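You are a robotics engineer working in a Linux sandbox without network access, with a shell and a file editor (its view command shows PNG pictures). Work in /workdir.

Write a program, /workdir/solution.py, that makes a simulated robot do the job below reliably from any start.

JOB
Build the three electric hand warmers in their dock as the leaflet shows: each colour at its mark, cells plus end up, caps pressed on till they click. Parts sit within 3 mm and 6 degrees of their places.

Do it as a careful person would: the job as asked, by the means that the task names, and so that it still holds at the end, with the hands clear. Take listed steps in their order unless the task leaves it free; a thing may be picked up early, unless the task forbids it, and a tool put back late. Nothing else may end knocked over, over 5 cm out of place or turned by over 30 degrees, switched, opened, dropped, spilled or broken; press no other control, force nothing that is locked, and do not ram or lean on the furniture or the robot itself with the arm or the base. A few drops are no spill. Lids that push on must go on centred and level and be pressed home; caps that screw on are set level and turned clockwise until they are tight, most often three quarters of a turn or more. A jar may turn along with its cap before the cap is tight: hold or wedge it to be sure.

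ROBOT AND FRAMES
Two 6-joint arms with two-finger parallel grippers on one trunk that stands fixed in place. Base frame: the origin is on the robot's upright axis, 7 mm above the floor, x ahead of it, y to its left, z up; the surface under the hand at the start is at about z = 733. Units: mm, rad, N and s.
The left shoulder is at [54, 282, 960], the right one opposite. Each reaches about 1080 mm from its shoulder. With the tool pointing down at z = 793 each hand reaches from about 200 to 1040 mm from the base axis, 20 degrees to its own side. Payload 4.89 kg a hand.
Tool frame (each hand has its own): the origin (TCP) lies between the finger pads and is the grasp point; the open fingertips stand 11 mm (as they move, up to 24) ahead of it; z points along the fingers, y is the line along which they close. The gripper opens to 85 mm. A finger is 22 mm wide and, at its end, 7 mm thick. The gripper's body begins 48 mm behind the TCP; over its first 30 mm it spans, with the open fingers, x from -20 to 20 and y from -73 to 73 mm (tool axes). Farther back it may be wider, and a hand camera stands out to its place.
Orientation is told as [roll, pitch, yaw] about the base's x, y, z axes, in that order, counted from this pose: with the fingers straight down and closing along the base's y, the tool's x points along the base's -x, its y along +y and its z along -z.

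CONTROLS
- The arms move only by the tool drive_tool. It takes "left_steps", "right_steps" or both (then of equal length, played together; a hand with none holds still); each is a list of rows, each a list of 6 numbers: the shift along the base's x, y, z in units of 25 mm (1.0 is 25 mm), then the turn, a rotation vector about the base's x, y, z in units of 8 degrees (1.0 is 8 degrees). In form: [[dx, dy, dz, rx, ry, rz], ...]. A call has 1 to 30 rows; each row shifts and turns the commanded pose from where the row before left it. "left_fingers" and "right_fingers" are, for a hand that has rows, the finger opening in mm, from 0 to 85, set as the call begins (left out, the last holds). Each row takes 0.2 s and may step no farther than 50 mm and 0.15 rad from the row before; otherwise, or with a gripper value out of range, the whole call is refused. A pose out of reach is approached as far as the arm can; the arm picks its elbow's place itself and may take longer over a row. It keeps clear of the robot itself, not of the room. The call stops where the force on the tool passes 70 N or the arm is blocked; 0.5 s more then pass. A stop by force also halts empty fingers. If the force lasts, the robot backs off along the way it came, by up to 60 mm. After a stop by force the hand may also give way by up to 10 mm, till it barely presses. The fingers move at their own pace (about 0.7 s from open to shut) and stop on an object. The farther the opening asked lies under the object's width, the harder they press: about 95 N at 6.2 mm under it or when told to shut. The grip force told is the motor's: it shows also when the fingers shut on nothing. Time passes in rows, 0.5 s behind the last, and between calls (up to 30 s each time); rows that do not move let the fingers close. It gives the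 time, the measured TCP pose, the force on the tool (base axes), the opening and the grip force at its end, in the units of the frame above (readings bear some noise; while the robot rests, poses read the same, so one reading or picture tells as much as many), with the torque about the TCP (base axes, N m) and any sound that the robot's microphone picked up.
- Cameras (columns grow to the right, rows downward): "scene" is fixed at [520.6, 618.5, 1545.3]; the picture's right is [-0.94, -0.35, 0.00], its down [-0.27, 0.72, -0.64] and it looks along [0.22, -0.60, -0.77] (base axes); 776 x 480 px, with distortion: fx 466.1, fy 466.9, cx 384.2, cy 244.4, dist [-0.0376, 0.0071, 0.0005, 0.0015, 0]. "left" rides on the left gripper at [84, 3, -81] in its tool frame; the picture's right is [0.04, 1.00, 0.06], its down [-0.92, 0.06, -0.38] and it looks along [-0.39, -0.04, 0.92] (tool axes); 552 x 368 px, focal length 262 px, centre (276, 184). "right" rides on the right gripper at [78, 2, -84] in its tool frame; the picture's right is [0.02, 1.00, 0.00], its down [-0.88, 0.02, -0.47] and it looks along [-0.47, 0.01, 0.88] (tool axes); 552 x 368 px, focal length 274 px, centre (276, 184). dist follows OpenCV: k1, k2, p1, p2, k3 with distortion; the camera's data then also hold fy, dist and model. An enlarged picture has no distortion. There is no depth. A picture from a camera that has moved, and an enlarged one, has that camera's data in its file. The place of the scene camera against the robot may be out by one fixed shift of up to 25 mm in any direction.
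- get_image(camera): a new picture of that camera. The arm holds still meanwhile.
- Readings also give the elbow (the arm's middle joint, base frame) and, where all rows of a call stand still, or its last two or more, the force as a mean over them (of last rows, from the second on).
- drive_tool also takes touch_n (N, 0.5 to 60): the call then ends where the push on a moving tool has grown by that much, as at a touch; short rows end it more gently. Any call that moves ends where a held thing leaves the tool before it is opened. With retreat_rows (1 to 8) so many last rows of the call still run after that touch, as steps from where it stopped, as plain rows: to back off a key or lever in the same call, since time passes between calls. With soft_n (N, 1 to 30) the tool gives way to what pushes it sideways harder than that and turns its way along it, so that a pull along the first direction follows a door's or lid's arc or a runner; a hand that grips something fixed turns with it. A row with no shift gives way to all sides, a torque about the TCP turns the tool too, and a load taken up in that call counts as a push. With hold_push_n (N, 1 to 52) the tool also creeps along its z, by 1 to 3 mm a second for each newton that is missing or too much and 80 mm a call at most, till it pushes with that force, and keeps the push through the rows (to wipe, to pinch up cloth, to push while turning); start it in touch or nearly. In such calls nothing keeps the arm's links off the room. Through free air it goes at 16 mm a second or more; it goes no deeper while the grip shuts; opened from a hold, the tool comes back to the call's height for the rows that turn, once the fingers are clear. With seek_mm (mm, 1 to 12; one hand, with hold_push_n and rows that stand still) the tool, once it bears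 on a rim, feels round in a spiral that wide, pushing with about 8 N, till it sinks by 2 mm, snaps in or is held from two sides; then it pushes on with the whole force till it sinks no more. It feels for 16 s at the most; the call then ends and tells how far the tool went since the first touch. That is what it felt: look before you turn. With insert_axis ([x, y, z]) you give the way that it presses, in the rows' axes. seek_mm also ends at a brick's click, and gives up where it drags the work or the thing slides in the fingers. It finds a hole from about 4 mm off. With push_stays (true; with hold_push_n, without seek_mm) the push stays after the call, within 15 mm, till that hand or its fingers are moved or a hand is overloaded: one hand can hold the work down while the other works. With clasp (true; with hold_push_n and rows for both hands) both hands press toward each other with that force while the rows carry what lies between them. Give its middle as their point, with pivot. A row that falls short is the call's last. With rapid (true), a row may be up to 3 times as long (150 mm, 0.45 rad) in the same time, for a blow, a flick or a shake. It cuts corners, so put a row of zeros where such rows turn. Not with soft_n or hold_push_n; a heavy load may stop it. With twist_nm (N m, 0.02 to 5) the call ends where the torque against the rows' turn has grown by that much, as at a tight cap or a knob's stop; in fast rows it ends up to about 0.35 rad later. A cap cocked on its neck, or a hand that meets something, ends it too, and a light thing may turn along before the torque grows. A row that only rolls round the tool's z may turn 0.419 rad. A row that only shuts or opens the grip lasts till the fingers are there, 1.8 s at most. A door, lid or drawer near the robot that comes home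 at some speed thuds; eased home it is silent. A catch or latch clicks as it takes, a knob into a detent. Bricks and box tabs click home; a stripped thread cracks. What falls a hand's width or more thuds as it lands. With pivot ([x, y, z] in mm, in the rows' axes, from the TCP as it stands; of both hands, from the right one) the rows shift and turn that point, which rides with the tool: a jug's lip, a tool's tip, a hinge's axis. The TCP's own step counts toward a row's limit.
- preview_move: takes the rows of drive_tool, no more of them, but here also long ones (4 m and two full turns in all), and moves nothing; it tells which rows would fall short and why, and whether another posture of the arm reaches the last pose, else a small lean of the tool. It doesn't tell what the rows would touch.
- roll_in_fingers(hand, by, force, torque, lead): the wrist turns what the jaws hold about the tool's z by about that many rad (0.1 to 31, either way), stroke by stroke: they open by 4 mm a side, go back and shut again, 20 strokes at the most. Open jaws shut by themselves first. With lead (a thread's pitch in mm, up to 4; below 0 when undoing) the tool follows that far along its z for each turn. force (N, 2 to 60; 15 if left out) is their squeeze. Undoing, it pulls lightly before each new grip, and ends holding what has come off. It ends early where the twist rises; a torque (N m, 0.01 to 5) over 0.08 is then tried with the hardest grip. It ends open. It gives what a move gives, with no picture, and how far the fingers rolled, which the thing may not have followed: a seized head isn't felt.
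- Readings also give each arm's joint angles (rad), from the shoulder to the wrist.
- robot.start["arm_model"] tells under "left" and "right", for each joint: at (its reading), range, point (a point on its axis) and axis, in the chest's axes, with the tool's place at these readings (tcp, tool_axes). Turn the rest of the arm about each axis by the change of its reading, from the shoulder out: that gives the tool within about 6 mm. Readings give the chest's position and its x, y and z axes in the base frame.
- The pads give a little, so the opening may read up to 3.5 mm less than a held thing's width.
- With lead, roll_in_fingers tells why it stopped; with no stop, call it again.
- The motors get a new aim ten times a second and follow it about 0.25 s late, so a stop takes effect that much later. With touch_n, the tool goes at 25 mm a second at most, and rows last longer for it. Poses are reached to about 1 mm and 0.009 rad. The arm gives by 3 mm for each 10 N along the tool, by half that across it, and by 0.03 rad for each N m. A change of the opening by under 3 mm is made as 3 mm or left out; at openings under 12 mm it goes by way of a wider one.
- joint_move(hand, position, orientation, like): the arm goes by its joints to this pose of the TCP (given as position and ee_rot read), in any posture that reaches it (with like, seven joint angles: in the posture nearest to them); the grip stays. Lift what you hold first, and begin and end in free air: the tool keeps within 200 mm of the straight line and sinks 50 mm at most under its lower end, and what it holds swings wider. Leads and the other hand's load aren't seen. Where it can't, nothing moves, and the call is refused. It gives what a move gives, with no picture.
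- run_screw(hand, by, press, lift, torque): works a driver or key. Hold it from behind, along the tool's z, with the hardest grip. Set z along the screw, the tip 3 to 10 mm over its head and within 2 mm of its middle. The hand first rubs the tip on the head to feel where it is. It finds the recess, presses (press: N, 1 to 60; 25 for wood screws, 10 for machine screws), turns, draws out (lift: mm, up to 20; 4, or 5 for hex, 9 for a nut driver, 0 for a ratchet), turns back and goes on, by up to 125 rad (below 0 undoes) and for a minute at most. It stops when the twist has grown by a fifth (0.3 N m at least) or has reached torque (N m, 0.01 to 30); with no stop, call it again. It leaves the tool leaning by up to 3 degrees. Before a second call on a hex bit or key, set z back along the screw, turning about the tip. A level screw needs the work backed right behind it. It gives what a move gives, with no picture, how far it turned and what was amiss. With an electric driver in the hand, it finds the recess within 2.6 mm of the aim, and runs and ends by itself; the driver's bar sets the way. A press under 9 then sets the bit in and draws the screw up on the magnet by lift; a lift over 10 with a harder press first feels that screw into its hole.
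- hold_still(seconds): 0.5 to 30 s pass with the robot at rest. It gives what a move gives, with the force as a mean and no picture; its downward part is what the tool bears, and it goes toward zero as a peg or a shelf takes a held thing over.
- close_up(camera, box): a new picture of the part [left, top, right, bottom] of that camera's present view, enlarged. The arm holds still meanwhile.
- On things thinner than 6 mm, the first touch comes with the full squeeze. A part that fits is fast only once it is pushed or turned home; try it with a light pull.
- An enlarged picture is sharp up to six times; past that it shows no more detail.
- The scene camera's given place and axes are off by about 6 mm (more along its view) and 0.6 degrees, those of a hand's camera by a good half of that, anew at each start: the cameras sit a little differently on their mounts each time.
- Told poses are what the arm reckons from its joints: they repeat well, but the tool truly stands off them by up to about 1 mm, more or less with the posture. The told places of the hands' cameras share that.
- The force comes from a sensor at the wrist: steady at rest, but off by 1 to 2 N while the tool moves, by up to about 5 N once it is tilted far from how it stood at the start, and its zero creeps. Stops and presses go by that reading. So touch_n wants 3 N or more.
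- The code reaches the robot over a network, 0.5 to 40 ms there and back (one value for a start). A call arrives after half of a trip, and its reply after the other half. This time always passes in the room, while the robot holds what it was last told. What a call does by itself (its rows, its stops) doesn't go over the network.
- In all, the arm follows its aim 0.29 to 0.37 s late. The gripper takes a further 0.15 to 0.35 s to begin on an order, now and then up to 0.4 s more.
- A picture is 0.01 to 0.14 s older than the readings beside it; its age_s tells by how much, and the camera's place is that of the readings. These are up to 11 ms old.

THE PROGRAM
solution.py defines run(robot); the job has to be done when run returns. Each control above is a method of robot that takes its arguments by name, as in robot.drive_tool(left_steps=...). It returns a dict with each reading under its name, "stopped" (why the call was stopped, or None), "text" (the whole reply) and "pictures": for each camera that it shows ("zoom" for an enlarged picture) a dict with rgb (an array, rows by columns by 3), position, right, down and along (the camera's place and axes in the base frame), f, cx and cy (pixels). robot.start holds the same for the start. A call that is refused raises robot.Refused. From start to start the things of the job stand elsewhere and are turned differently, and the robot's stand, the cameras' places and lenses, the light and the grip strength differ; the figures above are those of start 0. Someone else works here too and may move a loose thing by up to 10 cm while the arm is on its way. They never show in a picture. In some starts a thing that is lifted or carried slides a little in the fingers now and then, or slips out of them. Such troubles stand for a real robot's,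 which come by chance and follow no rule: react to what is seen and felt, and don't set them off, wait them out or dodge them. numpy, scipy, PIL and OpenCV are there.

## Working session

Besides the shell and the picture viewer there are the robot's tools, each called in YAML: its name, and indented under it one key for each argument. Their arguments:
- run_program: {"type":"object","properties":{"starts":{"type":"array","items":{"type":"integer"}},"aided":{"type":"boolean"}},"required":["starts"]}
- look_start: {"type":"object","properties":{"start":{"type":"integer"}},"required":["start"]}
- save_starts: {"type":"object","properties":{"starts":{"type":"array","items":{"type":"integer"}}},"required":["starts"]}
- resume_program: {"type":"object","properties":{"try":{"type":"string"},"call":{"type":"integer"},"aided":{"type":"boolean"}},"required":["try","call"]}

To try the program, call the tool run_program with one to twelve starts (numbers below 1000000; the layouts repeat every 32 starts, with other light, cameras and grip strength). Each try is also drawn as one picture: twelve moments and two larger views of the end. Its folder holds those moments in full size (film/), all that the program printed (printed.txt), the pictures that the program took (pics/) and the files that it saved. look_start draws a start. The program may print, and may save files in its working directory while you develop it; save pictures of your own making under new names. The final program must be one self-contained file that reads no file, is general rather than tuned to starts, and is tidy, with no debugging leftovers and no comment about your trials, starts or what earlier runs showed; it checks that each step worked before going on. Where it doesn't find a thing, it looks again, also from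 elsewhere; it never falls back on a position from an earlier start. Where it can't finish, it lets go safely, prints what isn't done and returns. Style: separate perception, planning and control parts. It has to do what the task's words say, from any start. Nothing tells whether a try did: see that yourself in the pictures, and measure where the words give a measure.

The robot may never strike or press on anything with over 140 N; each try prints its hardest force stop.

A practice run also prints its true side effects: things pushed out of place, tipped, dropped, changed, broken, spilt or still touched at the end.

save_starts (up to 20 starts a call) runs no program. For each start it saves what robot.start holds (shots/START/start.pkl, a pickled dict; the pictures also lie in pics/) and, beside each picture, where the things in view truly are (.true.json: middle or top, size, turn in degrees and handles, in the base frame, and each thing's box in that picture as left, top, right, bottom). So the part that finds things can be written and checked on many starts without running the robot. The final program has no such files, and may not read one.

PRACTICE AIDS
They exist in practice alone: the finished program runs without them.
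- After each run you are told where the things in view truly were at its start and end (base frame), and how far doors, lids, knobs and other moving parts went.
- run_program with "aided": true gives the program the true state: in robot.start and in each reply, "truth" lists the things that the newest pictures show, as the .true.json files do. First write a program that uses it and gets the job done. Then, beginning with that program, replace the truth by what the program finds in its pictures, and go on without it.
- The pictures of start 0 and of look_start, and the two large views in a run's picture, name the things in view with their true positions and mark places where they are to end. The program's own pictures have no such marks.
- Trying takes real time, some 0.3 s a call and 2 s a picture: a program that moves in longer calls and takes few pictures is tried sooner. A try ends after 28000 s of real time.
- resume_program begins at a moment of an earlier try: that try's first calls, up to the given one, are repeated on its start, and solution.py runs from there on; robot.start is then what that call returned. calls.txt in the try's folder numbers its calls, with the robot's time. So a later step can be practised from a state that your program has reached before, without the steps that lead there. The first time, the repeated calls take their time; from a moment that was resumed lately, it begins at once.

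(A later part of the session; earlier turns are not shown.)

```bash
cd /workdir && cat src/1_models.py src/2_vision.py
```

```text
"""Builds three electric hand warmers in their dock.

The file has five parts: models (the shapes of the parts and of the hand), perception
(finding those shapes in pictures), planning (grasps and paths), control (driving the
arms) and the job itself.  Lengths are in mm, poses are 4 x 4 matrices.
"""
import collections
import copy
import functools
import itertools
from dataclasses import dataclass, replace

import cv2
import numpy as np
from scipy import ndimage
from scipy.optimize import least_squares, linear_sum_assignment
from scipy.spatial import ConvexHull
from scipy.spatial.transform import Rotation

# ======================================================================================
# Models
# ======================================================================================

SIDES = {"left": 1, "right": -1}
COLOURS = ("pink", "teal", "purple")
TOP, AROUND, BOTTOM = 1, 0, -1
UP = np.array([0.0, 0.0, 1.0])
FINGERS_DOWN = np.diag([-1.0, 1.0, -1.0, 1.0])


def shift(x=0.0, y=0.0, z=0.0):
    pose = np.eye(4)
    pose[:3, 3] = x, y, z
    return pose


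def turn(x=0.0, y=0.0, z=0.0):
    """The pose of a rotation vector given in degrees."""
    pose = np.eye(4)
    pose[:3, :3] = cv2.Rodrigues(np.radians([x, y, z]))[0]
    return pose


def inverse(pose):
    out = np.eye(4)
    out[:3, :3] = pose[:3, :3].T
    out[:3, 3] = -pose[:3, 3] @ pose[:3, :3]
    return out


def apply(pose, points):
    return np.asarray(points) @ pose[:3, :3].T + pose[:3, 3]


def placed(pose, position):
    """The same orientation at another position."""
    out = pose.copy()
    out[:3, 3] = position
    return out


def nudge(vector):
    """The pose of a six-vector: a shift and a rotation vector in degrees."""
    return shift(*vector[:3]) @ turn(*vector[3:6])


def as_vector(pose):
    return np.r_[pose[:3, 3], Rotation.from_matrix(pose[:3, :3]).as_rotvec(degrees=True)]


def unit(vector):
    return vector / (np.linalg.norm(vector, axis=-1, keepdims=True) + 1e-12)


def angle_between(a, b):
    return np.degrees(np.arccos(np.clip(unit(a) @ unit(b), -1, 1)))


def heading(vector):
    return np.degrees(np.arctan2(vector[1], vector[0]))


def wrapped(degrees):
    return (degrees + 180) % 360 - 180


def ring(length, width, radius, z, x=0.0, y=0.0):
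    """The outline of a level rectangle with rounded corners."""
    corners = []
    for k, (sx, sy) in enumerate([(1, 1), (-1, 1), (-1, -1), (1, -1)]):
        angles = np.pi / 2 * (k + np.linspace(0, 1, 7 if radius else 1))
        corners.append(np.c_[x + sx * (length / 2 - radius) + radius * np.cos(angles),
                             y + sy * (width / 2 - radius) + radius * np.sin(angles),
                             np.full(len(angles), z)])
    return np.vstack(corners)


def circle(diameter, z):
    return ring(diameter, diameter, diameter / 2, z)


def solid(*rings):
    return np.vstack(rings)


def box_corners(low, high):
    return np.array(list(itertools.product(*zip(low, high))), float)


def spread(outline, gap):
    """Evenly spaced points along a closed outline, and its direction at each."""
    legs = np.roll(outline, -1, 0) - outline
    ends = np.cumsum(np.linalg.norm(legs, axis=1))
    count = max(int(ends[-1] / gap), 4)
    along = (np.arange(count) + 0.5) * ends[-1] / count
    leg = np.searchsorted(ends, along)
    direction = unit(legs[leg])
    return outline[leg] + legs[leg] - direction * (ends[leg] - along)[:, None], direction


class Shape:
    """What a thing looks like: convex solids, lines drawn on them, and patches of paint.

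    A patch is given by its paint, the end that it lies on (TOP, BOTTOM or AROUND) and some outlines.
    """

    def __init__(self, solids, lines=(), patches=(), scale=1.0):
        self.solids = [points * scale for points in solids]
        self.lines = [points * scale for points in lines]
        self.patches = [(paint, end, np.vstack([spread(outline * scale, 6)[0] for outline in outlines]))
                        for paint, end, outlines in patches]
        self.faces = [np.unique(ConvexHull(points).equations.round(5), axis=0) for points in self.solids]
        self.corners = np.vstack(self.solids)
        self.low, self.high = self.corners.min(0), self.corners.max(0)
        self.size = self.high - self.low
        self.middle = (self.low + self.high) / 2

    def hides(self, points, eye):
        """Which of the points the shape covers as seen from the eye, all in its own frame."""
        hidden = np.zeros(len(points), bool)
        for faces in self.faces:
            height = points @ faces[:, :3].T + faces[:, 3] + 0.15
            slope = (eye - points) @ faces[:, :3].T + 1e-9
            crossing = -height / slope
            hidden |= np.where(slope < 0, crossing, 0).max(1).clip(0) < np.where(slope > 0, crossing, 1).min(1)
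        return hidden


# Nominal sizes; the whole set is larger or smaller by a scale that is measured on the dock.
DOCK_PITCH = 85.0
DOCK_HEIGHT = 24.0
POCKET_DEPTH = 10.0
MARK_OFFSET = -31.0
BAY_OFFSET = 11.0


def dock_shape(scale):
    """The dock, with its origin in the middle of its top."""
    top = ring(280, 90, 16.5, 0)
    lines = [top]
    for x in (-DOCK_PITCH, 0, DOCK_PITCH):
        lines += [ring(52.5, 30.75, 0, 0, x), ring(43.4, 11.1, 4.3, 1, x, MARK_OFFSET)]
    return Shape([solid(top, ring(280, 90, 16.5, -DOCK_HEIGHT))], lines, scale=scale)


def part_shapes(scale):
    """The parts, upright, each with its origin in the middle of its underside."""
    def case(z, inset=0.0):
        return ring(51.3 - 2 * inset, 30 - 2 * inset, max(7.5 - inset, 1), z)

    def body(z, inset=0.0):
        return ring(45.6 - 2 * inset, 24.3 - 2 * inset, 3.7 - inset, z)

    def block(z, inset=0.0):
        return ring(45.2 - 2 * inset, 23.7 - 2 * inset, max(3.25 - inset, 1), z)

    bays = [ring(20.3, 20.3, 3.5, 63.7, x) for x in (-BAY_OFFSET, BAY_OFFSET)]
    mouth = ring(49.7, 28.4, 6, 0)
    return {
        "core": Shape([solid(case(0, 1.8), case(2), case(14.2)), solid(body(14.2), body(63.7))],
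                      [body(63.7), body(14.3), *bays],
                      [("dark", AROUND, [body(22), body(38), body(54), body(63.7, 2)]),
                       ("tint", AROUND, [case(6), case(11), case(14.2, 1.4), case(0, 6)])], scale),
        "shell": Shape([solid(case(0), case(44))],
                       [case(44), ring(48.05, 26.65, 2.5, 44), mouth],
                       [("tint", AROUND, [case(8), case(22), case(36), case(44, 0.8)])], scale),
        "cap": Shape([solid(case(0), case(32), case(33.6, 1.5))],
                     [circle(9.1, 34.1), mouth],
                     [("tint", AROUND, [case(6), case(17), case(28), case(33.6, 5)]),
                      ("pale", TOP, [circle(4, 34.1)]), ("not pale", BOTTOM, [circle(4, 0)])], scale),
        "cell": Shape([solid(circle(15.4, 0), circle(18.15, 1.4), circle(18.15, 62.3), circle(15.4, 63.7))],
                      [circle(13.75, 64.3), circle(8, 65.2)],
                      [("green", AROUND, [circle(18.15, z) for z in (22, 34, 46, 58)]),
                       ("not green", TOP, [circle(8, 65.2)]), ("green", BOTTOM, [circle(8, 0)])], scale),
        "bridge": Shape([solid(block(0), block(9.9), block(11, 1.1)), solid(circle(8.1, 11), circle(8.1, 14.5))],
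                        [ring(31.9, 6.6, 0, 11.2), circle(8.1, 14.5)],
                        [("dark", AROUND, [block(5), block(11, 2.5), block(11, 4.5)]),
                         ("pale", TOP, [circle(3.5, 14.5)]), ("not pale", BOTTOM, [circle(3.5, 0)])], scale),
    }


PAD_WIDTH = 22.0
PAD_LENGTH = 37.5
FULL_OPENING = 85.0


def fingertip(opening):
    """How far the fingertips stand ahead of the TCP; they swing forward as they close."""
    return 11 + np.sqrt(57.5 ** 2 - (37 - (FULL_OPENING - opening) / 2) ** 2) - 44


def mirrored(boxes):
    return boxes + [((x0, -y1, z0), (x1, -y0, z1)) for (x0, y0, z0), (x1, y1, z1) in boxes]


def pad_shape(opening):
    """The two finger pads in the tool frame."""
    face = ring(PAD_WIDTH, 2 * PAD_LENGTH, 4.5, 0)[:, :2]
    face[:, 1] = face[:, 1].clip(0) + fingertip(opening) - PAD_LENGTH
    return Shape([solid(*(np.insert(face, 1, side * (opening / 2 + y), 1) for y in (0, 6.6))) for side in (1, -1)])


def gripper_boxes(opening):
    """The fingers and the palm as boxes (low corner, high corner) in the tool frame."""
    inner, tip = opening / 2, fingertip(opening)
    return mirrored([
        ((-11, inner, tip - PAD_LENGTH), (11, inner + 7, tip)),
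        ((-8, inner + 7, tip - 40), (8, inner + 13.5, tip - 7)),
        ((-11, inner + 7, tip - 40), (11, inner + 21, tip - 32)),
        ((-20, inner, tip - 62), (20, inner + 33, tip - 38)),
        ((-20, 0, -100), (20, min(75, inner + 58), -48)),
    ]) + [((-39, -44, -150), (39, 44, -64))]


# ======================================================================================
# Perception: pictures, and fitting shapes to their edges
# ======================================================================================

HUES = {"pink": (322, 372), "teal": (145, 205), "purple": (245, 315), "tint": (105, 376), "green": (65, 150),
        "wood": (19, 50)}
SWELL = 0.15  # by about so much glare and blur make outlines look too wide or too narrow


def ramp(value, low, high):
    return np.clip((value - low) / (high - low), 0, 1)


def told_pose(picture):
    pose = shift(*picture["position"])
    left, _, right = np.linalg.svd(np.c_[picture["right"], picture["down"], picture["along"]])
    pose[:3, :3] = left @ right
    return pose


def look_up(image, pixels):
    """The image's values at an array of (column, row) places with two leading axes."""
    return cv2.remap(image, pixels.astype(np.float32), None, cv2.INTER_LINEAR, borderMode=cv2.BORDER_REPLICATE)


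class Camera:
    """A camera: its lens, where it sits on the tool, and its colour cast."""

    def __init__(self, picture, tool):
        self.told_mount = inverse(tool) @ told_pose(picture)
        self.mount = self.told_mount.copy()
        self.focal = picture["f"]
        self.centre = np.array([picture["cx"], picture["cy"]])
        self.frame = np.array(picture["rgb"].shape[1::-1])
        pixels = picture["rgb"].reshape(-1, 3) + 1.0
        grey = np.median(pixels[pixels.sum(1) >= np.median(pixels.sum(1))], 0)
        self.gains = grey.mean() / grey


class View:
    """One picture, with the pose of the tool that carried its camera."""

    def __init__(self, picture, camera, opening=None):
        self.rgb = np.ascontiguousarray(picture["rgb"], np.uint8)
        self.camera = camera
        self.focal = picture["f"]
        self.centre = np.array([picture["cx"], picture["cy"]]) - 0.5
        self.frame = np.array(self.rgb.shape[1::-1])
        self.tool = told_pose(picture) @ inverse(camera.told_mount)
        self.opening = opening
        self.gripper = [] if opening is None else [(self.tool, *box) for box in gripper_boxes(opening)]

    def tones(self):
        """Lightness and two colour differences, weighted so that edges count alike in each."""
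        roots = 16 * np.sqrt(self.rgb.astype(np.float32) + 4)
        tones = cv2.transform(roots, np.array([[0.58, 0.58, 0.58], [1.8, -1.8, 0], [0.9, 0.9, -1.8]]))
        return np.dstack([cv2.GaussianBlur(tones[..., 0], (0, 0), 0.7), cv2.GaussianBlur(tones[..., 1:], (0, 0), 1.1)])

    @property
    def pose(self):
        return self.tool @ self.camera.mount

    @property
    def eye(self):
        return self.pose[:3, 3]

    def moved(self, change):
        view = copy.copy(self)
        view.tool = change @ self.tool
        view.gripper = [(view.tool, low, high) for _, low, high in self.gripper]
        return view

    def project(self, points):
        local = apply(inverse(self.pose), points)
        return self.centre + self.focal * local[..., :2] / np.maximum(local[..., 2:], 1.0)

    def rays(self, pixels):
        flat = (np.atleast_2d(pixels) - self.centre) / self.focal
        return unit(np.c_[flat, np.ones(len(flat))] @ self.pose[:3, :3].T)

    def on_level(self, pixels, z):
        rays = self.rays(pixels)
        return self.eye + rays * (z - self.eye[2]) / np.minimum(rays[:, 2:], -0.05)

    def detail_at(self, point):
        """Pixels for each mm."""
        return self.focal / np.linalg.norm(self.eye - point)

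    def frames(self, points, margin=4):
        pixels = self.project(points)
        return ((pixels > margin) & (pixels < self.frame - 1 - margin)).all(-1)

    def shows(self, points, blockers=()):
        """Which points are in the picture and behind neither the gripper nor a box (pose, low, high)."""
        seen = self.frames(points)
        boxes = [*self.gripper, *blockers]
        if boxes and seen.any():
            poses, lows, highs = (np.array(column, float) for column in zip(*boxes))
            starts = (points[seen] - poses[:, None, :3, 3]) @ poses[:, :3, :3]
            ways = unit(self.eye - points[seen]) @ poses[:, :3, :3] + 1e-9
            first, second = (lows[:, None] - starts) / ways, (highs[:, None] - starts) / ways
            enters, leaves = np.minimum(first, second).max(2), np.maximum(first, second).min(2)
            seen[seen] = ~(np.maximum(enters, 0.8) < leaves).any(0)
        return seen

    def clear_of(self, things=()):
        """An image that is 1 except on the gripper and on the things, which are given by their corners."""
        mask = np.ones(self.rgb.shape[:2], np.uint8)
        gripper = [apply(pose, box_corners(np.subtract(low, 2), np.add(high, 2))) for pose, low, high in self.gripper]
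        for corners in [*gripper, *things]:
            cv2.fillConvexPoly(mask, cv2.convexHull(self.project(corners).clip(-5000, 5000).round().astype(np.int32)), 0)
        return mask

    def paints(self):
        rgb = cv2.GaussianBlur((self.rgb * self.camera.gains).astype(np.float32), (0, 0), 0.6)
        hue, saturation, value = cv2.split(cv2.cvtColor(rgb, cv2.COLOR_RGB2HSV))
        value = value / np.percentile(value[::4, ::4], 80)
        coloured = ramp(saturation, 0.16, 0.3) * ramp(saturation * value, 0.05, 0.1)
        images = {paint: coloured * ramp((high - low) / 2 - np.abs(wrapped(hue - (low + high) / 2)), -5, 5)
                  for paint, (low, high) in HUES.items()}
        images["dark"] = ramp(value, 0.65, 0.45) * (1 - coloured)
        images["pale"] = ramp(value, 0.45, 0.65) * (1 - coloured)
        images["not pale"], images["not green"] = 1 - images["pale"], 1 - images["green"]
        return {paint: (255 * image).astype(np.uint8) for paint, image in images.items()}

    def paint(self, name):
        """An image of how well each pixel matches a paint, from 0 to 1."""
        return self.paints[name].astype(np.float32) / 255


def best_views(views, point, count=6):
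    """The views that show the point in the finest detail."""
    showing = [view for view in views if view.frames(point, 15) and view.shows(point[None])[0]]
    return sorted(showing, key=lambda view: -view.detail_at(point))[:count]


@dataclass
class Edges:
    """Points on a shape's visible edges, each with the picture's edges found across it.

    The search line of a point has PLACES places.  `pull` tells by how many places the
    point moves along that line for each mm that it is shifted, and `swell` the same for each
    mm by which outlines look too wide.  `strength` is above zero at the places where the
    picture has an edge, and `offset` tells exactly where that lies.
    """
    PLACES = 33
    points: np.ndarray
    pull: np.ndarray
    swell: np.ndarray
    strength: np.ndarray
    offset: np.ndarray

    @staticmethod
    def joined(many):
        return Edges(*(np.concatenate([vars(one)[name] for one in many]) for name in vars(many[0])))

    def slopes(self, frame):
        """Places moved for each mm and degree of a nudge in the given frame, and for each mm of swell."""
        pull = self.pull @ frame[:3, :3]
        return np.c_[pull, np.radians(np.cross(apply(inverse(frame), self.points), pull)), self.swell]

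    def attraction(self, blur):
        """For each place: how much edge lies near it, and where."""
        places = np.arange(self.PLACES)
        kernel = np.exp(-0.5 * ((places[:, None] - places) / blur) ** 2)
        near = self.strength @ kernel
        return near, (self.strength * self.offset) @ kernel / (near + 1e-9)

    def support(self):
        """The share of the points that lie on an edge; a mere few points bear out little."""
        return float((self.strength * ramp(np.abs(self.offset), 3.0, 1.5)).max(1).sum() / max(len(self.points), 40))


def find_edges(shape, pose, view, reach, blockers=()):
    """Searches the picture up to `reach` mm to each side of the shape's visible edges."""
    eye = apply(inverse(pose), view.eye)
    pixel = np.linalg.norm(eye - shape.middle) / view.focal
    outlines = [points[cv2.convexHull(view.project(apply(pose, points)).astype(np.float32), returnPoints=False)[:, 0]]
                for points in shape.solids]
    samples = [spread(outline, max(2.5 * pixel, 2.0)) for outline in outlines + shape.lines]
    points, tangents = (np.vstack(column) for column in zip(*samples))
    on_outline = np.arange(len(points)) < sum(len(sample[0]) for sample in samples[:len(outlines)])
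    keep = ~shape.hides(points, eye)
    keep[keep] = view.shows(apply(pose, points[keep]), blockers)
    points, tangents = apply(pose, points[keep]), tangents[keep] @ pose[:3, :3].T
    if not len(points):
        return Edges(points, points, np.zeros(0), *np.zeros((2, 0, Edges.PLACES)))

    pixels = view.project(points)
    motion = np.stack([view.project(points + 0.01 * axis) - pixels for axis in np.eye(3)], 1) * 100
    along = unit(np.einsum("nij,ni->nj", motion, tangents))
    across = np.c_[along[:, 1], -along[:, 0]]
    half = Edges.PLACES // 2
    step = max(reach / pixel / half, 0.5)
    line = pixels[:, None] + across[:, None] * step * np.arange(-half - 2, half + 3)[:, None]
    before, middle, after = (look_up(view.tones, line + side * 1.2 * along[:, None]) for side in (-1, 0, 1))
    tones = (before + middle + after) / 3
    contrast = np.linalg.norm(tones[:, 2:] - tones[:, :-2], axis=2) / np.sqrt(2 * step)
    slanted = np.linalg.norm(after - before, axis=2)[:, 2:-2] / 2.4
    left, here, right = contrast[:, :-2], contrast[:, 1:-1], contrast[:, 2:]
    strength = ((here > left) & (here >= right)) * ramp(here - slanted, 4, 14)
    offset = np.arange(-half, half + 1) + (0.5 * (left - right) / np.minimum(left - 2 * here + right, -1e-6)).clip(-1, 1)
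    return Edges(points, np.einsum("nij,nj->ni", motion, across) / step, on_outline[keep] / (pixel * step), strength, offset)


def settle(edges, slopes, stiffness, rest, starts, blurs):
    """Lets each start slide onto the nearest edges against springs to `rest`; gives the best end."""
    rows = np.arange(len(slopes))
    products = (slopes[:, :, None] * slopes[:, None, :]).reshape(len(slopes), -1)
    moves = starts

    def places():
        return np.clip(np.rint(moves @ slopes.T).astype(int) + Edges.PLACES // 2, 0, Edges.PLACES - 1)

    for blur in blurs:
        near, target = edges.attraction(blur)
        trust = near / (near + 0.3) / (4 * blur ** 2)
        for _ in range(3):
            at = places()
            weights = trust[rows, at]
            normal = (weights @ products).reshape(len(moves), len(rest), -1) + np.diag(stiffness)
            force = (weights * target[rows, at]) @ slopes + stiffness * rest
            moves = np.linalg.solve(normal, force[..., None])[..., 0]
    merit = np.log1p(near[rows, places()] / 0.3).sum(1) / 4 - 0.5 * (moves - rest) ** 2 @ stiffness
    return moves[merit.argmax()]


def fit_pose(shape, pose, views, freedom, blockers=(), frame=None, reaches=(8, 3, 1.5)):
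    """Moves a shape onto the edges in the views; gives its pose and the edges' support.

    `freedom` tells how far the pose may be out, in mm and degrees along the axes of
    `frame`, which are those of the base at the shape's middle unless given.
    """
    frame = shift(*apply(pose, shape.middle)) if frame is None else frame
    freedom = np.r_[np.maximum(freedom, 1e-3), SWELL]
    local = inverse(frame) @ pose
    moved = np.eye(4)
    scatter = np.random.default_rng(0).normal(size=(40, 7)) * freedom
    scatter[0] = 0
    for reach in reaches:
        found = [find_edges(shape, frame @ moved @ local, view, reach, blockers) for view in views]
        if sum(len(edges.points) for edges in found) < 12:
            return pose, 0.0
        edges = Edges.joined(found)
        starts, blurs = (scatter[:1], (1.5, 1.0)) if reach == reaches[-1] else (scatter * reach / reaches[0], (3, 1.5))
        rest = np.r_[-as_vector(moved), 0]
        moved = moved @ nudge(settle(edges, edges.slopes(frame @ moved), freedom ** -2.0, rest, starts, blurs))
    pose = frame @ moved @ local
    return pose, Edges.joined([find_edges(shape, pose, view, 4, blockers) for view in views]).support()
```

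```bash
cd /workdir && cat src/3_dock.py src/4_room.py
```

```text
# ======================================================================================
# Perception: the dock, which also serves to calibrate the hand cameras
# ======================================================================================

WORK_LEVEL = 740.0  # about where the table is; its height is then measured on the dock


def blobs(image, least):
    """The middles of the patches of at least so many pixels where the image is over a half."""
    _, _, stats, middles = cv2.connectedComponentsWithStats((image > 0.5).astype(np.uint8))
    return middles[1:][stats[1:, cv2.CC_STAT_AREA] >= least]


def dock_guesses(view):
    """Dock poses that fit three differently coloured marks in a row."""
    level = WORK_LEVEL + DOCK_HEIGHT
    marks = [view.on_level(blobs(view.paint(colour), 25), level) for colour in COLOURS]
    for triple in itertools.product(*marks):
        for k in range(3):
            first, middle, last = np.roll(triple, k, 0)
            if (abs(np.linalg.norm(last - first) / (2 * DOCK_PITCH) - 1) < 0.2
                    and np.linalg.norm((first + last) / 2 - middle) < 6):
                scale = np.linalg.norm(last - first) / (2 * DOCK_PITCH)
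                for flip in (0, 180):
                    pose = shift(*(first + middle + last) / 3) @ turn(z=heading(last - first) + flip)
                    yield pose @ shift(y=-MARK_OFFSET * scale), scale


def find_dock(views):
    """The dock's rough pose and scale, or None."""
    best, most = None, 0.0
    for view in views:
        for pose, scale in dock_guesses(view):
            shape = dock_shape(scale)
            pose, support = fit_pose(shape, pose, [view], [3, 3, 3, 0.3, 0.3, 1])
            evidence = support * view.shows(apply(pose, np.vstack(shape.lines))).mean()
            if support > 0.6 and evidence > most:
                best, most = (shift(*pose[:3, 3]) @ turn(z=heading(pose[:3, 0])), scale), evidence
    return best


def sightings(shape, pose, view, freedom, reaches):
    """Points of the shape and the pixels where this view alone shows them: a list of one or none."""
    pose, support = fit_pose(shape, pose, [view], freedom, reaches=reaches)
    points = find_edges(shape, pose, view, 2).points[::6]
    return [(view, apply(inverse(pose), points), view.project(points))] if support > 0.65 and len(points) > 12 else []


def calibrate(views, dock, scale):
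    """Fits the cameras' mounts, the dock's pose and its scale to how the dock and the fingers appear."""
    cameras = list(dict.fromkeys(view.camera for view in views))
    freedom = np.r_[20, 20, 20, 1e-3, 1e-3, 3, 10, np.tile([4, 4, 4, 0.4, 0.4, 0.4], len(cameras))]
    of_dock, of_fingers = [], []
    for view in views:
        of_dock += sightings(dock_shape(scale), dock, view, [8, 8, 6, 0.4, 0.4, 1], (24, 8, 3, 1.5))
        unmasked = copy.copy(view)
        unmasked.gripper = []
        of_fingers += sightings(pad_shape(view.opening), view.tool, unmasked, [4, 4, 4, 0.4, 0.4, 0.4], (14, 5, 2, 1))

    def misses(view, points, pixels):
        mm = np.linalg.norm(view.eye - points.mean(0)) / view.focal
        return (view.project(points) - pixels).ravel() * mm * 6 / np.sqrt(len(points))

    def misfit(change):
        for camera, vector in zip(cameras, change[7:].reshape(-1, 6)):
            camera.mount = camera.told_mount @ nudge(vector)
        pose, growth = dock @ nudge(change), 1 + change[6] / 100
        return np.concatenate([misses(view, apply(pose, points * growth), pixels) for view, points, pixels in of_dock]
                              + [misses(view, apply(view.tool, points), pixels) for view, points, pixels in of_fingers]
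                              + [change / freedom])

    change = least_squares(misfit, np.zeros(len(freedom)), loss="soft_l1", x_scale=freedom).x
    misfit(change)
    return dock @ nudge(change), scale * (1 + change[6] / 100)


def read_marks(views, dock, scale):
    """For each colour, how far along the dock its mark lies."""
    places = np.array([-DOCK_PITCH, 0, DOCK_PITCH])
    votes = np.zeros((len(COLOURS), len(places)))
    for view, (k, x) in itertools.product(views, enumerate(places)):
        points = apply(dock, spread(ring(30, 4, 0, 1, x, MARK_OFFSET), 4)[0] * scale)
        points = points[view.shows(points)]
        if len(points):
            votes[:, k] += [look_up(view.paint(colour), view.project(points)[None]).sum() for colour in COLOURS]
    return dict(zip(COLOURS, places[linear_sum_assignment(-votes)[1]] * scale))


# ======================================================================================
# Perception: the table seen from above, and what stands in the way on it
# ======================================================================================

class Grid:
    """Square cells over a stretch of the table; rows run along x, columns along y."""

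    def __init__(self, low, high, step):
        self.low, self.step = np.array(low, float), step
        self.shape = tuple(int(n) for n in np.ceil((np.array(high) - self.low) / step))

    def cells(self, points):
        """Row and column of the cell under each point; beyond the border, of the nearest cell."""
        index = np.rint((np.asarray(points)[..., :2] - self.low) / self.step).astype(int)
        return index[..., 0].clip(0, self.shape[0] - 1), index[..., 1].clip(0, self.shape[1] - 1)

    def places(self, rows, columns):
        return self.low + self.step * np.stack([rows, columns], -1)

    def filled(self, image, points, value):
        """The image, with the value drawn over the convex outline of the points."""
        sixteenths = np.rint((points[:, 1::-1] - self.low[::-1]) / self.step * 16).astype(np.int32)
        return cv2.fillConvexPoly(image, cv2.convexHull(sixteenths), float(value), shift=4)

    def lay(self, view, image, z):
        """An image of the view, as it falls on the level z."""
        lens = np.array([[view.focal, 0, view.centre[0]], [0, view.focal, view.centre[1]], [0, 0, 1]])
        level = np.c_[[0, self.step, 0], [self.step, 0, 0], np.r_[self.low, z] - view.eye]
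        return cv2.warpPerspective(image, lens @ view.pose[:3, :3].T @ level, self.shape[::-1],
                                   flags=cv2.INTER_LINEAR | cv2.WARP_INVERSE_MAP)


WORKSPACE = ((350, -900), (1250, 750))
TRAY_FLOOR = 6.0
TRAY_RIM = 11.2
RIM_WIDTH = 4.2
SOCKET_HEIGHT = 22.0


def disc(radius):
    return cv2.getStructuringElement(cv2.MORPH_ELLIPSE, (2 * round(radius) + 1,) * 2)


def best_rectangle(places, worth):
    """The corners of the rectangle that takes in most of the places' worth."""
    options = []
    for angle in np.arange(0, 90, 0.5):
        axes = turn(z=angle)[:2, :2]
        ends, gain = [], 0
        for along in (places @ axes).T:
            order = along.argsort()
            sums = worth[order].cumsum()
            ends.append(along[order[[sums.argmin(), sums.argmax()]]])
            gain += np.ptp(sums)
        options.append((gain, np.c_[ends[0][[0, 1, 1, 0]], ends[1][[0, 0, 1, 1]]] @ axes.T))
    return max(options, key=lambda option: option[0])[1]


def find_trays(views, z):
    """The four corners of each wooden tray."""
    grid = Grid(*WORKSPACE, 3)
    wood, pale = (sum(grid.lay(view, view.paint(paint) * view.clear_of(), z) for view in views) for paint in ("wood", "pale"))
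    worth = wood / (wood + pale + 0.4) - 0.5
    wooden = cv2.morphologyEx((worth > 0).astype(np.uint8), cv2.MORPH_OPEN, disc(2))
    trays = []
    for contour in cv2.findContours(wooden, cv2.RETR_EXTERNAL, cv2.CHAIN_APPROX_SIMPLE)[0]:
        size = np.multiply(cv2.minAreaRect(contour)[1], grid.step)
        if 120 < size.min() and size.max() < 420:
            near = cv2.dilate(cv2.fillConvexPoly(0 * wooden, cv2.convexHull(contour), 1), disc(4)) > 0
            trays.append(best_rectangle(grid.places(*np.nonzero(near)), worth[near]))
    return trays


def fit_rims(views, tray, table):
    """The tray's corners, once each side is moved onto the edges of its rim."""
    fitted = tray.copy()
    for ends in ([k - 1, k] for k in range(4)):
        first, last = corners = np.c_[tray[ends], [table, table]]
        top = ring(np.linalg.norm(last - first) - 30, RIM_WIDTH, 0, TRAY_RIM, y=RIM_WIDTH / 2)
        pose = shift(*(first + last) / 2) @ turn(z=heading(last - first))
        seen, support = fit_pose(Shape([solid(top, top * [1, 1, 0])], [top]), pose, best_views(views, pose[:3, 3]),
                                 [0, 4, 0, 0, 0, 1], frame=pose, reaches=(12, 4, 2))
        fitted[ends] += (support > 0.35) * (apply(seen @ inverse(pose), corners) - corners)[:, :2]
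    return fitted


def find_sockets(views, tray, table, scale):
    """The top outlines of the six sockets for cells, if this tray has them."""
    places = [(x * scale, y * scale) for x in (10, 80) for y in (-72.5, 2.5, 77.5)]
    outer, inner = ([ring(size * scale, size * scale, 2.5, SOCKET_HEIGHT, *place) for place in places]
                    for size in (27.5, 21.5))
    shape = Shape([solid(top, top * [1, 1, 0.3]) for top in outer], outer + inner)
    middle = np.r_[tray.mean(0), table]
    views = best_views(views, middle)
    fits = [fit_pose(shape, shift(*middle) @ turn(z=heading(tray[1] - tray[0]) + quarter), views, [3, 3, 0.5, 0, 0, 1])
            for quarter in (0, 90, 180, 270)]
    pose, support = max(fits, key=lambda fit: fit[1])
    return [apply(pose, top) for top in outer] if support > 0.4 else []


def clutter(view, known, table):
    """Two images: where the view shows something other than bare table, and where it can tell.

    It cannot tell behind the gripper and in front of known things, given by their corners.
    """
    telling = cv2.erode(view.clear_of(known), disc(4))
    tones = cv2.GaussianBlur(view.tones, (0, 0), 0.8)
    detail = np.linalg.norm(tones - cv2.GaussianBlur(tones, (0, 0), 2.0), axis=2)
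    busy = (detail > 2.0 + 2 * np.percentile(detail, 35)) | (view.paint("pale") < 0.02)
    busy = cv2.morphologyEx(busy * telling, cv2.MORPH_OPEN, np.ones((2, 2)))
    busy = cv2.morphologyEx(busy, cv2.MORPH_CLOSE, disc(25 * view.focal / (view.eye[2] - table)))
    return np.dstack([busy * telling, telling]).astype(np.float32)


def table_top(grid, bare, known):
    """The cells that the table covers, short of its very edge: the rectangle of its bare cells and known things."""
    worth = grid.filled(np.full(grid.shape, -0.4, np.float32), grid.places(*np.nonzero(bare)), 0.05) + 0.55 * bare
    for corners in known:
        grid.filled(worth, corners, 0.6)
    rows, columns = np.indices(grid.shape)[:, ::2, ::2].reshape(2, -1)
    corners = best_rectangle(grid.places(rows, columns), worth[rows, columns])
    return grid.filled(np.zeros(grid.shape, np.uint8), corners + 15 * unit(corners.mean(0) - corners), 1) > 0


def find_obstacles(views, grid, table, known):
    """Top outlines of the things that are not among the known ones, the table's bare cells, and all its cells.

    A cell counts as taken from the table up to the first level through which several views see bare table.
    """
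    images = [clutter(view, known, table) for view in views]

    def votes(z):
        return cv2.split(sum(grid.lay(view, image, table + z) for view, image in zip(views, images)))

    busy, telling = votes(5)
    bare = largest_patch(ndimage.binary_opening(busy < 0.5 * telling - 0.5, disc(2)))
    top = table_top(grid, bare, known)
    standing = ndimage.binary_opening(top & (busy > 0.7 * telling) & (telling > 1.5), np.ones((3, 3)))
    heights = np.zeros(grid.shape, np.float32)
    for z in range(15, 260, 10):
        busy, telling = votes(z)
        standing &= telling - busy < 0.7 + 0.25 * telling
        heights[standing] = z + 10

    obstacles = []
    board = largest_patch(ndimage.binary_opening(heights > 0, disc(9)))
    if board.sum() * grid.step ** 2 > 25000:
        obstacles = leaning_board(grid.places(*np.nonzero(board)), table)
        heights[cv2.dilate(grid.filled(0 * heights, obstacles[0], 1), disc(4)) > 0] = 0
    labels, count = ndimage.label(ndimage.binary_dilation(heights > 0, disc(2)))
    for label in range(1, count + 1):
        cells = np.argwhere((labels == label) & (heights > 0))
        tiles = (cells - cells.min(0)) * grid.step // 160 @ [100, 1]
        for piece in (cells[tiles == tile] for tile in np.unique(tiles)):
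            if len(piece) * grid.step ** 2 > 200:
                height = np.percentile(heights[tuple(piece.T)], 90)
                obstacles.append(np.c_[grid.places(*piece.T), np.full(len(piece), table + height)])
    return obstacles, bare, top


def largest_patch(cells):
    labels = ndimage.label(cells)[0]
    return labels == np.bincount(labels.ravel(), minlength=2)[1:].argmax() + 1


def leaning_board(places, table):
    """Steps that cover the leaflet, which rises from the front edge of the places that it hides."""
    middle, size, angle = cv2.minAreaRect(places.astype(np.float32))
    depth, width = np.sort(size) + 8
    frame = shift(*middle, table) @ turn(z=wrapped(2 * (angle + 90 * (size[0] > size[1]))) / 2)
    return [apply(frame, ring(depth - back, width, 0, 60 + 2 * back, x=back / 2)) for back in range(0, 110, 10)]
```

```bash
cd /workdir && cat src/5_parts.py src/6_bench.py
```

```text
# ======================================================================================
# Perception: the loose parts
# ======================================================================================

# The ways in which a part can rest, each with the range of turns that look different.
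RESTS = {"upright": (np.eye(4), 180), "broad side": (turn(x=90), 360), "narrow side": (turn(y=90), 360),
         "upside down": (turn(x=180), 180)}
LOOSE_FREEDOM = (3, 3, 1, 3, 3, 7)
ASKEW_FREEDOM = (3, 3, 3, 10, 10, 10)


@dataclass(eq=False)
class Part:
    """A part in some pose; `merit` tells from 0 to 1 how well pictures bear that out."""
    kind: str
    shape: Shape
    pose: np.ndarray
    colour: str = ""
    merit: float = 0.0

    def __str__(self):
        return f"{self.colour} {self.kind}".strip()

    @property
    def solids(self):
        return [apply(self.pose, points) for points in self.shape.solids]

    @property
    def corners(self):
        return apply(self.pose, self.shape.corners)

    @property
    def tipped(self):
        """By how many quarter turns the part is off upright."""
        return round(angle_between(self.pose[:3, 2], UP) / 90)

    @property
    def middle(self):
        return apply(self.pose, self.shape.middle)

    @property
    def top(self):
        return apply(self.pose, self.shape.high * UP)

    @property
    def box(self):
        return self.pose, self.shape.low, self.shape.high

    def turns_end_to(self, end, view):
        return end == AROUND or angle_between(end * self.pose[:3, 2], view.eye - self.middle) < 62

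    def end_for_end(self):
        return replace(self, pose=self.pose @ shift(*self.shape.middle) @ turn(x=180) @ shift(*-self.shape.middle))

    def overlaps(self, other):
        if np.linalg.norm(self.middle - other.middle) > 80:
            return False
        lattice = np.array(list(itertools.product((-0.3, 0, 0.3), repeat=3)))
        for one, two in ((self, other), (other, self)):
            inner = apply(inverse(two.pose) @ one.pose, one.shape.middle + lattice * one.shape.size)
            if (np.abs(inner - two.shape.middle) < 0.42 * two.shape.size).all(1).any():
                return True
        return False


def rests_of(kind):
    return [rest for rest in RESTS if (kind, rest) != ("cell", "narrow side")]


def resting(shape, rest):
    """The pose in which the shape rests that way on the level z = 0, its middle over the origin."""
    pose = RESTS[rest][0] @ shift(*-shape.middle)
    return shift(z=-apply(pose, shape.corners)[:, 2].min()) @ pose


def patch_pixels(part, points, view, blockers):
    """Where the view shows those of the part's surface points that it can see."""
    points = apply(part.pose, points[~part.shape.hides(points, apply(inverse(part.pose), view.eye))])
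    return view.project(points[view.shows(points, blockers)])[None]


def likeness(part, views, blockers):
    """From 0 to 1: whether those of the part's patches that can be seen have the right paint.

    The ends of a lying part may be in deep shade, so they only tip the balance.
    """
    firm, faint = [], []
    for paint, end, points in part.shape.patches:
        facing = [view for view in views if part.turns_end_to(end, view)]
        places = [(view, patch_pixels(part, points, view, blockers)) for view in facing]
        samples = [(value / 255, view.detail_at(part.middle) ** 2)
                   for view, pixels in places if pixels.size for value in look_up(view.paints[paint], pixels)[0]]
        if len(samples) >= 3:
            values, weights = zip(*samples)
            (faint if end != AROUND and part.tipped == 1 else firm).append(np.average(values, weights=weights))
    if not firm:
        return 0.0
    return float(ramp(min(firm), 0.04, 0.25) * ramp(np.mean(firm), 0.2, 0.45) * (0.6 + 0.4 * np.mean(faint or 1)))


def hue_of(part, views, blockers):
    points = next(points for paint, _, points in part.shape.patches if paint == "tint")
    total = np.zeros(3)
    for view in views:
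        pixels = patch_pixels(part, points, view, blockers)
        if pixels.size:
            total += look_up(view.paint("tint"), pixels)[0] @ (look_up(view.rgb, pixels)[0] * view.camera.gains)
    return float(cv2.cvtColor(total.astype(np.float32)[None, None], cv2.COLOR_RGB2HSV)[0, 0, 0])


def refit(part, views, freedom=LOOSE_FREEDOM, blockers=(), **options):
    """The part moved to where the views show its edges, with their support as its merit."""
    pose, support = fit_pose(part.shape, part.pose, views, freedom, blockers, **options)
    return replace(part, pose=pose, merit=support)


def judged(part, views, blockers=()):
    """The fitted part, with a merit that also takes in its paint."""
    return replace(part, merit=part.merit * likeness(part, views, blockers))


def telling_views(part, views, count):
    """The best few views of the part, and the best ones of each of its ends."""
    chosen = []
    for end in (AROUND, TOP, BOTTOM):
        facing = [view for view in views if part.turns_end_to(end, view)]
        chosen += best_views(facing, part.middle, count if end == AROUND else 2)
    return list(dict.fromkeys(chosen))


class PaintSpace:
    """For each small cube over the table, the share of views that show the parts' paints there.

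    Where a view shows one of the known parts, it has no say.
    """
    PAINTS = ("tint", "green", "dark")

    def __init__(self, views, grid, table, known):
        self.origin, self.step = np.r_[grid.low, table], grid.step
        self.levels = table + np.arange(0, 150, grid.step)
        total = np.zeros((len(self.levels), *grid.shape, 4), np.float32)
        for view in views:
            holes = disc(6 * view.focal / (view.eye[2] - table))
            layers = [cv2.morphologyEx(view.paint(paint), cv2.MORPH_CLOSE, holes) for paint in self.PAINTS]
            image = np.dstack([*layers, np.ones_like(layers[0])]) * view.clear_of([part.corners for part in known])[..., None]
            for level, z in zip(total, self.levels):
                level += grid.lay(view, image, z)
        *sums, self.votes = total.transpose(3, 1, 2, 0).copy()
        self.shares = dict(zip(self.PAINTS, sums / np.maximum(self.votes, 2)))

    def scores(self, shape, poses, cubes):
        """For each pose about each cube: how far the shape has its paint inside it and not around it."""
        size = self.shares["tint"].shape
        columns = cubes[:, :1] * size[1] + cubes[:, 1:2]

        def paint_at(pose, growth):
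            samples = []
            for paint, end, points in shape.patches:
                if end == AROUND:
                    points = apply(pose, points + growth * 2 * (points - shape.middle) / shape.size)[::2]
                    x, y, z = np.rint(points / self.step).astype(int).T
                    z = (z + cubes[:, 2:]).clip(0, size[2] - 1)
                    samples.append(self.shares[paint].take((columns + x * size[1] + y) * size[2] + z, mode="clip"))
            return np.hstack(samples).mean(1)

        return np.array([paint_at(pose, -2.5) - 0.7 * paint_at(pose, 7) for pose in poses])

    def resting_poses(self, shape, rests, floor, area):
        """Likely poses of a shape that rests flat on the floor, somewhere in the area."""
        cubes = np.c_[np.argwhere(area), np.rint((floor[area] - self.origin[2]) / self.step).astype(int)]
        nearby = ndimage.uniform_filter(self.shares[shape.patches[0][0]], (5, 5, 1))
        cubes = cubes[nearby[tuple((cubes + [0, 0, 2]).T)] > 0.3]
        for rest in rests * (len(cubes) > 0):
            poses = [turn(z=yaw) @ resting(shape, rest) for yaw in range(0, RESTS[rest][1], 12)]
            scores = self.scores(shape, poses, cubes)
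            best = np.zeros(area.shape, np.float32)
            best[cubes[:, 0], cubes[:, 1]] = scores.max(0)
            peaks = (best == cv2.dilate(best, disc(12 / self.step))) & (best > 0.3)
            for k in np.nonzero(peaks[cubes[:, 0], cubes[:, 1]])[0]:
                yield shift(*self.origin + self.step * cubes[k]) @ poses[scores[:, k].argmax()]

    def any_poses(self, shape, floor, area, count):
        """Likely poses of a shape in any attitude, at so many lumps of its paint near enough to the floor."""
        shares, blur = self.shares[shape.patches[0][0]], shape.size.prod() ** (1 / 3) / self.step
        lumps = ndimage.gaussian_filter(shares, blur / 5) - ndimage.gaussian_filter(shares, blur / 1.5)
        lumps *= area[..., None] * self.votes / (self.votes + 3)
        borne = self.levels < cv2.dilate(floor, disc(4))[..., None] + shape.size.max() / 2 + 10
        peaks = np.argwhere((lumps == ndimage.maximum_filter(lumps, 13)) & (lumps > 0.1) & borne)
        attitudes = [turn(*vector) @ shift(*-shape.middle) for vector in Rotation.random(600, 0).as_rotvec(degrees=True)]
        for peak in peaks[np.argsort(-lumps[tuple(peaks.T)])[:count]]:
            cubes = peak + list(itertools.product(range(-3, 4), repeat=3))
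            cubes = cubes[cubes[:, 2] >= 0]
            scores, chosen = self.scores(shape, attitudes, cubes), []
            for k in np.argsort(-scores.max(1)):
                if len(chosen) < 10 and all(np.abs((attitudes[k] * other)[:3, :3].sum(0)).min() < 0.93 for other in chosen):
                    chosen.append(attitudes[k])
                    yield shift(*self.origin + self.step * cubes[scores[k].argmax()]) @ attitudes[k]


def try_candidates(candidates, views, count, blockers, freedom=LOOSE_FREEDOM):
    """The candidates that have some merit once each is fitted in its best few views."""
    fitted = []
    for candidate in candidates:
        swallowed = any(other.merit > 0.55 and other.shape.size.prod() > 2.5 * candidate.shape.size.prod()
                        and other.overlaps(candidate) for other in fitted)
        if not swallowed:
            around = [other.box for other in blockers if not other.overlaps(candidate)]
            telling = telling_views(candidate, views, count)
            fitted.append(judged(refit(candidate, telling, freedom, around), telling, around))
    return [part for part in fitted if part.merit > 0.3]


def winners(parts, least):
    """The best of the parts, no two in the same place; in doubt a part counts as upright."""
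    def rank(part):
        return part.merit * (0.88 if part.tipped else 1.0)

    chosen = []
    for part in sorted(parts, key=rank, reverse=True):
        if rank(part) > least and not any(part.overlaps(other) for other in chosen):
            chosen.append(part)
    return chosen


def name_colours(parts, colours, views, blockers):
    """Gives each of some parts of one kind another of the colours, by its hue."""
    hues = [hue_of(part, best_views(views, part.middle, 4), [other.box for other in blockers if other is not part])
            for part in parts]
    misfit = wrapped(np.array(hues)[:, None] - [np.mean(HUES[colour]) for colour in colours]) ** 2
    for row, column in zip(*linear_sum_assignment(misfit)):
        parts[row].colour = colours[column]


# ======================================================================================
# Perception: all that is known about the workplace
# ======================================================================================

# The leaflet's steps in their order: how high above the pocket's floor each kind sits, and where along it.
STEPS = {"core": (0.0, (0,)), "shell": (14.2, (0,)), "cell": (14.2, (-BAY_OFFSET, BAY_OFFSET)),
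         "bridge": (70.8, (0,)), "cap": (58.2, (0,))}
# How far above its seat each kind meets what it goes into or over.
ENTRY = {"core": 10.0, "shell": 49.5, "cell": 49.5, "bridge": 8.6, "cap": 27.1}
MATES = {"core": "dock", "shell": "core", "cell": "core", "bridge": "cell", "cap": "bridge"}
TINTED = ("core", "shell", "cap")


@dataclass(eq=False)
class Seat:
    """The place of one part in the warmer of some colour, in the dock's frame.

    It is `filled` once a part is in it, and `done` once that part is known to be home.
    `offset` tells how far from its ideal place that part was last seen.
    """
    kind: str
    warmer: str
    local: np.ndarray
    offset: np.ndarray = None
    filled: bool = False
    clicked: bool = False
    done: bool = False

    def __str__(self):
        return f"{self.kind} of the {self.warmer} warmer"

    def takes(self, part):
        return part.kind == self.kind and part.colour in ("", self.warmer)


class Bench:
    """The table with the dock, the trays, the parts and whatever else stands on it."""

    def __init__(self, views, dock, scale):
        self.dock, self.scale = dock, scale
        self.dock_shape = dock_shape(scale)
        self.shapes = part_shapes(scale)
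        self.table = dock[2, 3] - DOCK_HEIGHT * scale
        self.seats = [Seat(kind, colour, shift(mark + x * scale, 0, (z - POCKET_DEPTH) * scale))
                      for kind, (z, places) in STEPS.items()
                      for colour, mark in read_marks(views, dock, scale).items() for x in places]
        self.grid = Grid(*WORKSPACE, 4)
        self.trays = [fit_rims(views, tray, self.table) for tray in find_trays(views, self.table + TRAY_RIM)]
        self.sockets = [top for tray in self.trays for top in find_sockets(views, tray, self.table, scale)]
        self.loose = []
        self.awkward = []  # tool poses in which a step has failed
        self.bumps = []  # top outlines of unseen things that an arm has met
        self.map_obstacles(views)

    def step(self):
        """The kind of part whose turn it is; None when all is built."""
        return next((seat.kind for seat in self.seats if not seat.done), None)

    def open_seats(self, kind):
        return [seat for seat in self.seats if seat.kind == kind and not seat.filled]

    def part_at(self, seat):
        return Part(seat.kind, self.shapes[seat.kind], self.dock @ seat.local, seat.warmer * (seat.kind in TINTED))

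    def entered(self, part, seat):
        """Whether the part is in the seat, or far enough on its way into it to be pressed home."""
        offset = part.middle - self.part_at(seat).middle
        twist = 0 if seat.kind == "cell" else wrapped(2 * (heading(part.pose[:3, 0]) - heading(self.dock[:3, 0]))) / 2
        return (np.linalg.norm(offset[:2]) < 3.5 and -4 < offset[2] < ENTRY[seat.kind] * self.scale - 3
                and angle_between(part.pose[:3, 2], UP) < 8 and abs(twist) < 7)

    def seated(self):
        return [self.part_at(seat) for seat in self.seats if seat.filled]

    def strays(self):
        """The loose parts that lie on the dock, the uppermost first."""
        over = [part for part in self.loose
                if (np.abs(apply(inverse(self.dock), part.middle)) < self.dock_shape.high + 5)[:2].all()]
        return sorted(over, key=lambda part: -part.middle[2])

    def blockers(self, but=None):
        """Boxes round everything that may hide a loose part."""
        dock = self.dock, self.dock_shape.low, self.dock_shape.high
        return [dock] + [part.box for part in self.loose + self.seated() if part is not but]

    def seat_blockers(self, seat):
        """Boxes round everything that may hide the part in a seat."""
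        others = [self.part_at(other) for other in self.seats
                  if other.filled and other is not seat and (other.warmer != seat.warmer or seat.kind == "cell")]
        return self.blockers()[:1] + [part.box for part in others + self.loose] + self.obstacle_boxes()

    def obstacle_boxes(self):
        """Boxes round the obstacles, except for the leaflet, which stands behind the work."""
        return [(np.eye(4), np.r_[top[:, :2].min(0), self.table], top.max(0))
                for top in self.obstacles if top[:, 0].mean() < self.dock[0, 3]]

    def supports(self):
        """Top outlines of what parts may rest on, other than the table."""
        return ([np.c_[tray, np.full(4, self.table + TRAY_FLOOR)] for tray in self.trays]
                + [apply(self.dock, self.dock_shape.corners)])

    def rims(self):
        rims = []
        for tray in self.trays:
            inner = tray + 2 * RIM_WIDTH * unit(tray.mean(0) - tray)
            rims += [np.c_[[tray[k - 1], tray[k], inner[k - 1], inner[k]], np.full(4, self.table + TRAY_RIM)]
                     for k in range(4)]
        return rims

    def outlines(self, but=None):
        """Point sets that cover everything on the table, each up to its highest point."""
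        parts = [points for part in self.loose + self.seated() if part is not but for points in part.solids]
        return self.supports() + self.rims() + self.sockets + self.obstacles + self.bumps + parts

    def relief(self, grid, outlines):
        heights = np.full(grid.shape, self.table, np.float32)
        for points in sorted(outlines, key=lambda points: points[:, 2].max()):
            grid.filled(heights, points, points[:, 2].max())
        return heights

    def fellows(self, seat, kind):
        """The seats of some kind in the same warmer."""
        return [other for other in self.seats if other.warmer == seat.warmer and other.kind == kind]

    def aim_for(self, seat, kind):
        """The seat's pose, shifted toward where its warmer's parts of that kind really sit."""
        offsets = [other.offset for other in self.fellows(seat, kind) if other.done]
        return shift(*0.7 * np.mean(offsets or [UP], 0)[:2]) @ self.dock @ seat.local

    def registered(self, views, blockers):
        """Those of the views that show the dock with what is fast in it, each moved to fit that exactly."""
        fast = [seat for seat in self.seats if seat.done and seat.kind in TINTED]
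        pieces = [(self.dock_shape, np.eye(4))] + [(self.shapes[seat.kind], seat.local) for seat in fast]
        shape = Shape([apply(local, points) for piece, local in pieces for points in piece.solids],
                      [apply(local, points) for piece, local in pieces for points in piece.lines])
        others = self.loose + [self.part_at(seat) for seat in self.seats if seat.filled and seat not in fast]
        blockers = blockers + [part.box for part in others] + self.obstacle_boxes()
        fits = [fit_pose(shape, self.dock, [view], [1, 1, 1, 0.3, 0.3, 0.3], blockers, frame=view.pose,
                         reaches=(4 + np.linalg.norm(view.eye - self.dock[:3, 3]) / 60, 4, 1.5)) for view in views]
        return [view.moved(self.dock @ inverse(pose)) for view, (pose, support) in zip(views, fits) if support > 0.45]

    def open_area(self):
        """Where parts are looked for: on the table, but not in tall things."""
        tall = self.relief(self.grid, self.obstacles) > self.table + 110
        return self.top & ~ndimage.binary_erosion(tall, disc(5))

    def resting_candidates(self, views):
        """Whatever in an overview may be a part that rests flat on something, or is in a seat."""
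        seated = self.seated()
        space, floor = PaintSpace(views, self.grid, self.table, seated), self.relief(self.grid, self.supports())
        parts = [Part(kind, shape, pose) for kind, shape in self.shapes.items() if self.open_seats(kind)
                 for pose in space.resting_poses(shape, rests_of(kind), floor, self.open_area())]
        parts += [part.end_for_end() for part in parts if part.tipped == 1 and part.kind != "core"]
        parts = [part for part in parts if not any(part.overlaps(other) for other in seated)]
        parts += [replace(self.part_at(seat), pose=shift(z=z) @ self.part_at(seat).pose)
                  for seat in self.open_seats(self.step()) for z in np.arange(0, ENTRY[seat.kind], 5)]
        return try_candidates(parts, views, 6, seated)

    def askew_candidates(self, views):
        """Whatever may be a part in any attitude, of the kinds of which too few have been made out."""
        sure = [part for part in self.loose if part.merit > 0.65]
        missing = {kind: len(self.open_seats(kind)) - sum(part.kind == kind for part in sure) for kind in STEPS}
        if not any(missing.values()):
            return []
        space = PaintSpace(views, self.grid, self.table, sure + self.seated())
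        floor = self.relief(self.grid, self.known())
        parts = [Part(kind, shape, pose) for kind, shape in self.shapes.items() if missing[kind]
                 for pose in space.any_poses(shape, floor, self.open_area(), missing[kind] + 5)]
        parts = try_candidates(parts + [part.end_for_end() for part in parts], views, 6, sure + self.seated(), ASKEW_FREEDOM)
        return [part for part in parts if not self.sunk(part)]

    def sunk(self, part):
        """Whether the part would reach into the table, a tray or the dock, as only a shadow can."""
        floor = cv2.erode(self.relief(self.grid, self.supports()), disc(1))
        return (floor[self.grid.cells(part.corners)] - part.corners[:, 2]).max() > 4 + POCKET_DEPTH * (part.kind == "core")

    def shortlist(self, candidates, least, spare=0):
        """The best candidates of each kind, as many as are still needed and some to spare."""
        best = winners(candidates, least)
        return [part for kind in STEPS
                for part in [part for part in best if part.kind == kind][:len(self.open_seats(kind)) + spare]]

    def take_stock(self, candidates, views):
        """Decides which candidates are the loose parts."""
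        likely = self.shortlist(candidates, 0.4) + self.seated()
        self.loose = self.shortlist(try_candidates(candidates, views, 3, likely), 0.48)
        for kind in TINTED:
            parts = [part for part in self.loose if part.kind == kind]
            if parts:
                name_colours(parts, [seat.warmer for seat in self.open_seats(kind)], views, self.loose)
        for seat in self.open_seats(self.step()):
            for part in self.loose:
                if seat.takes(part) and self.entered(part, seat):
                    seat.filled = True
                    self.loose.remove(part)
                    break

    def known(self):
        """The corners of the trays, the dock and the parts."""
        return ([np.vstack([top, top - TRAY_FLOOR * UP, top + (TRAY_RIM - TRAY_FLOOR) * UP]) for top in self.supports()]
                + self.sockets + [part.corners for part in self.loose + self.seated()])

    def map_obstacles(self, views):
        self.obstacles, self.bare, self.top = find_obstacles(views, self.grid, self.table, self.known())
```

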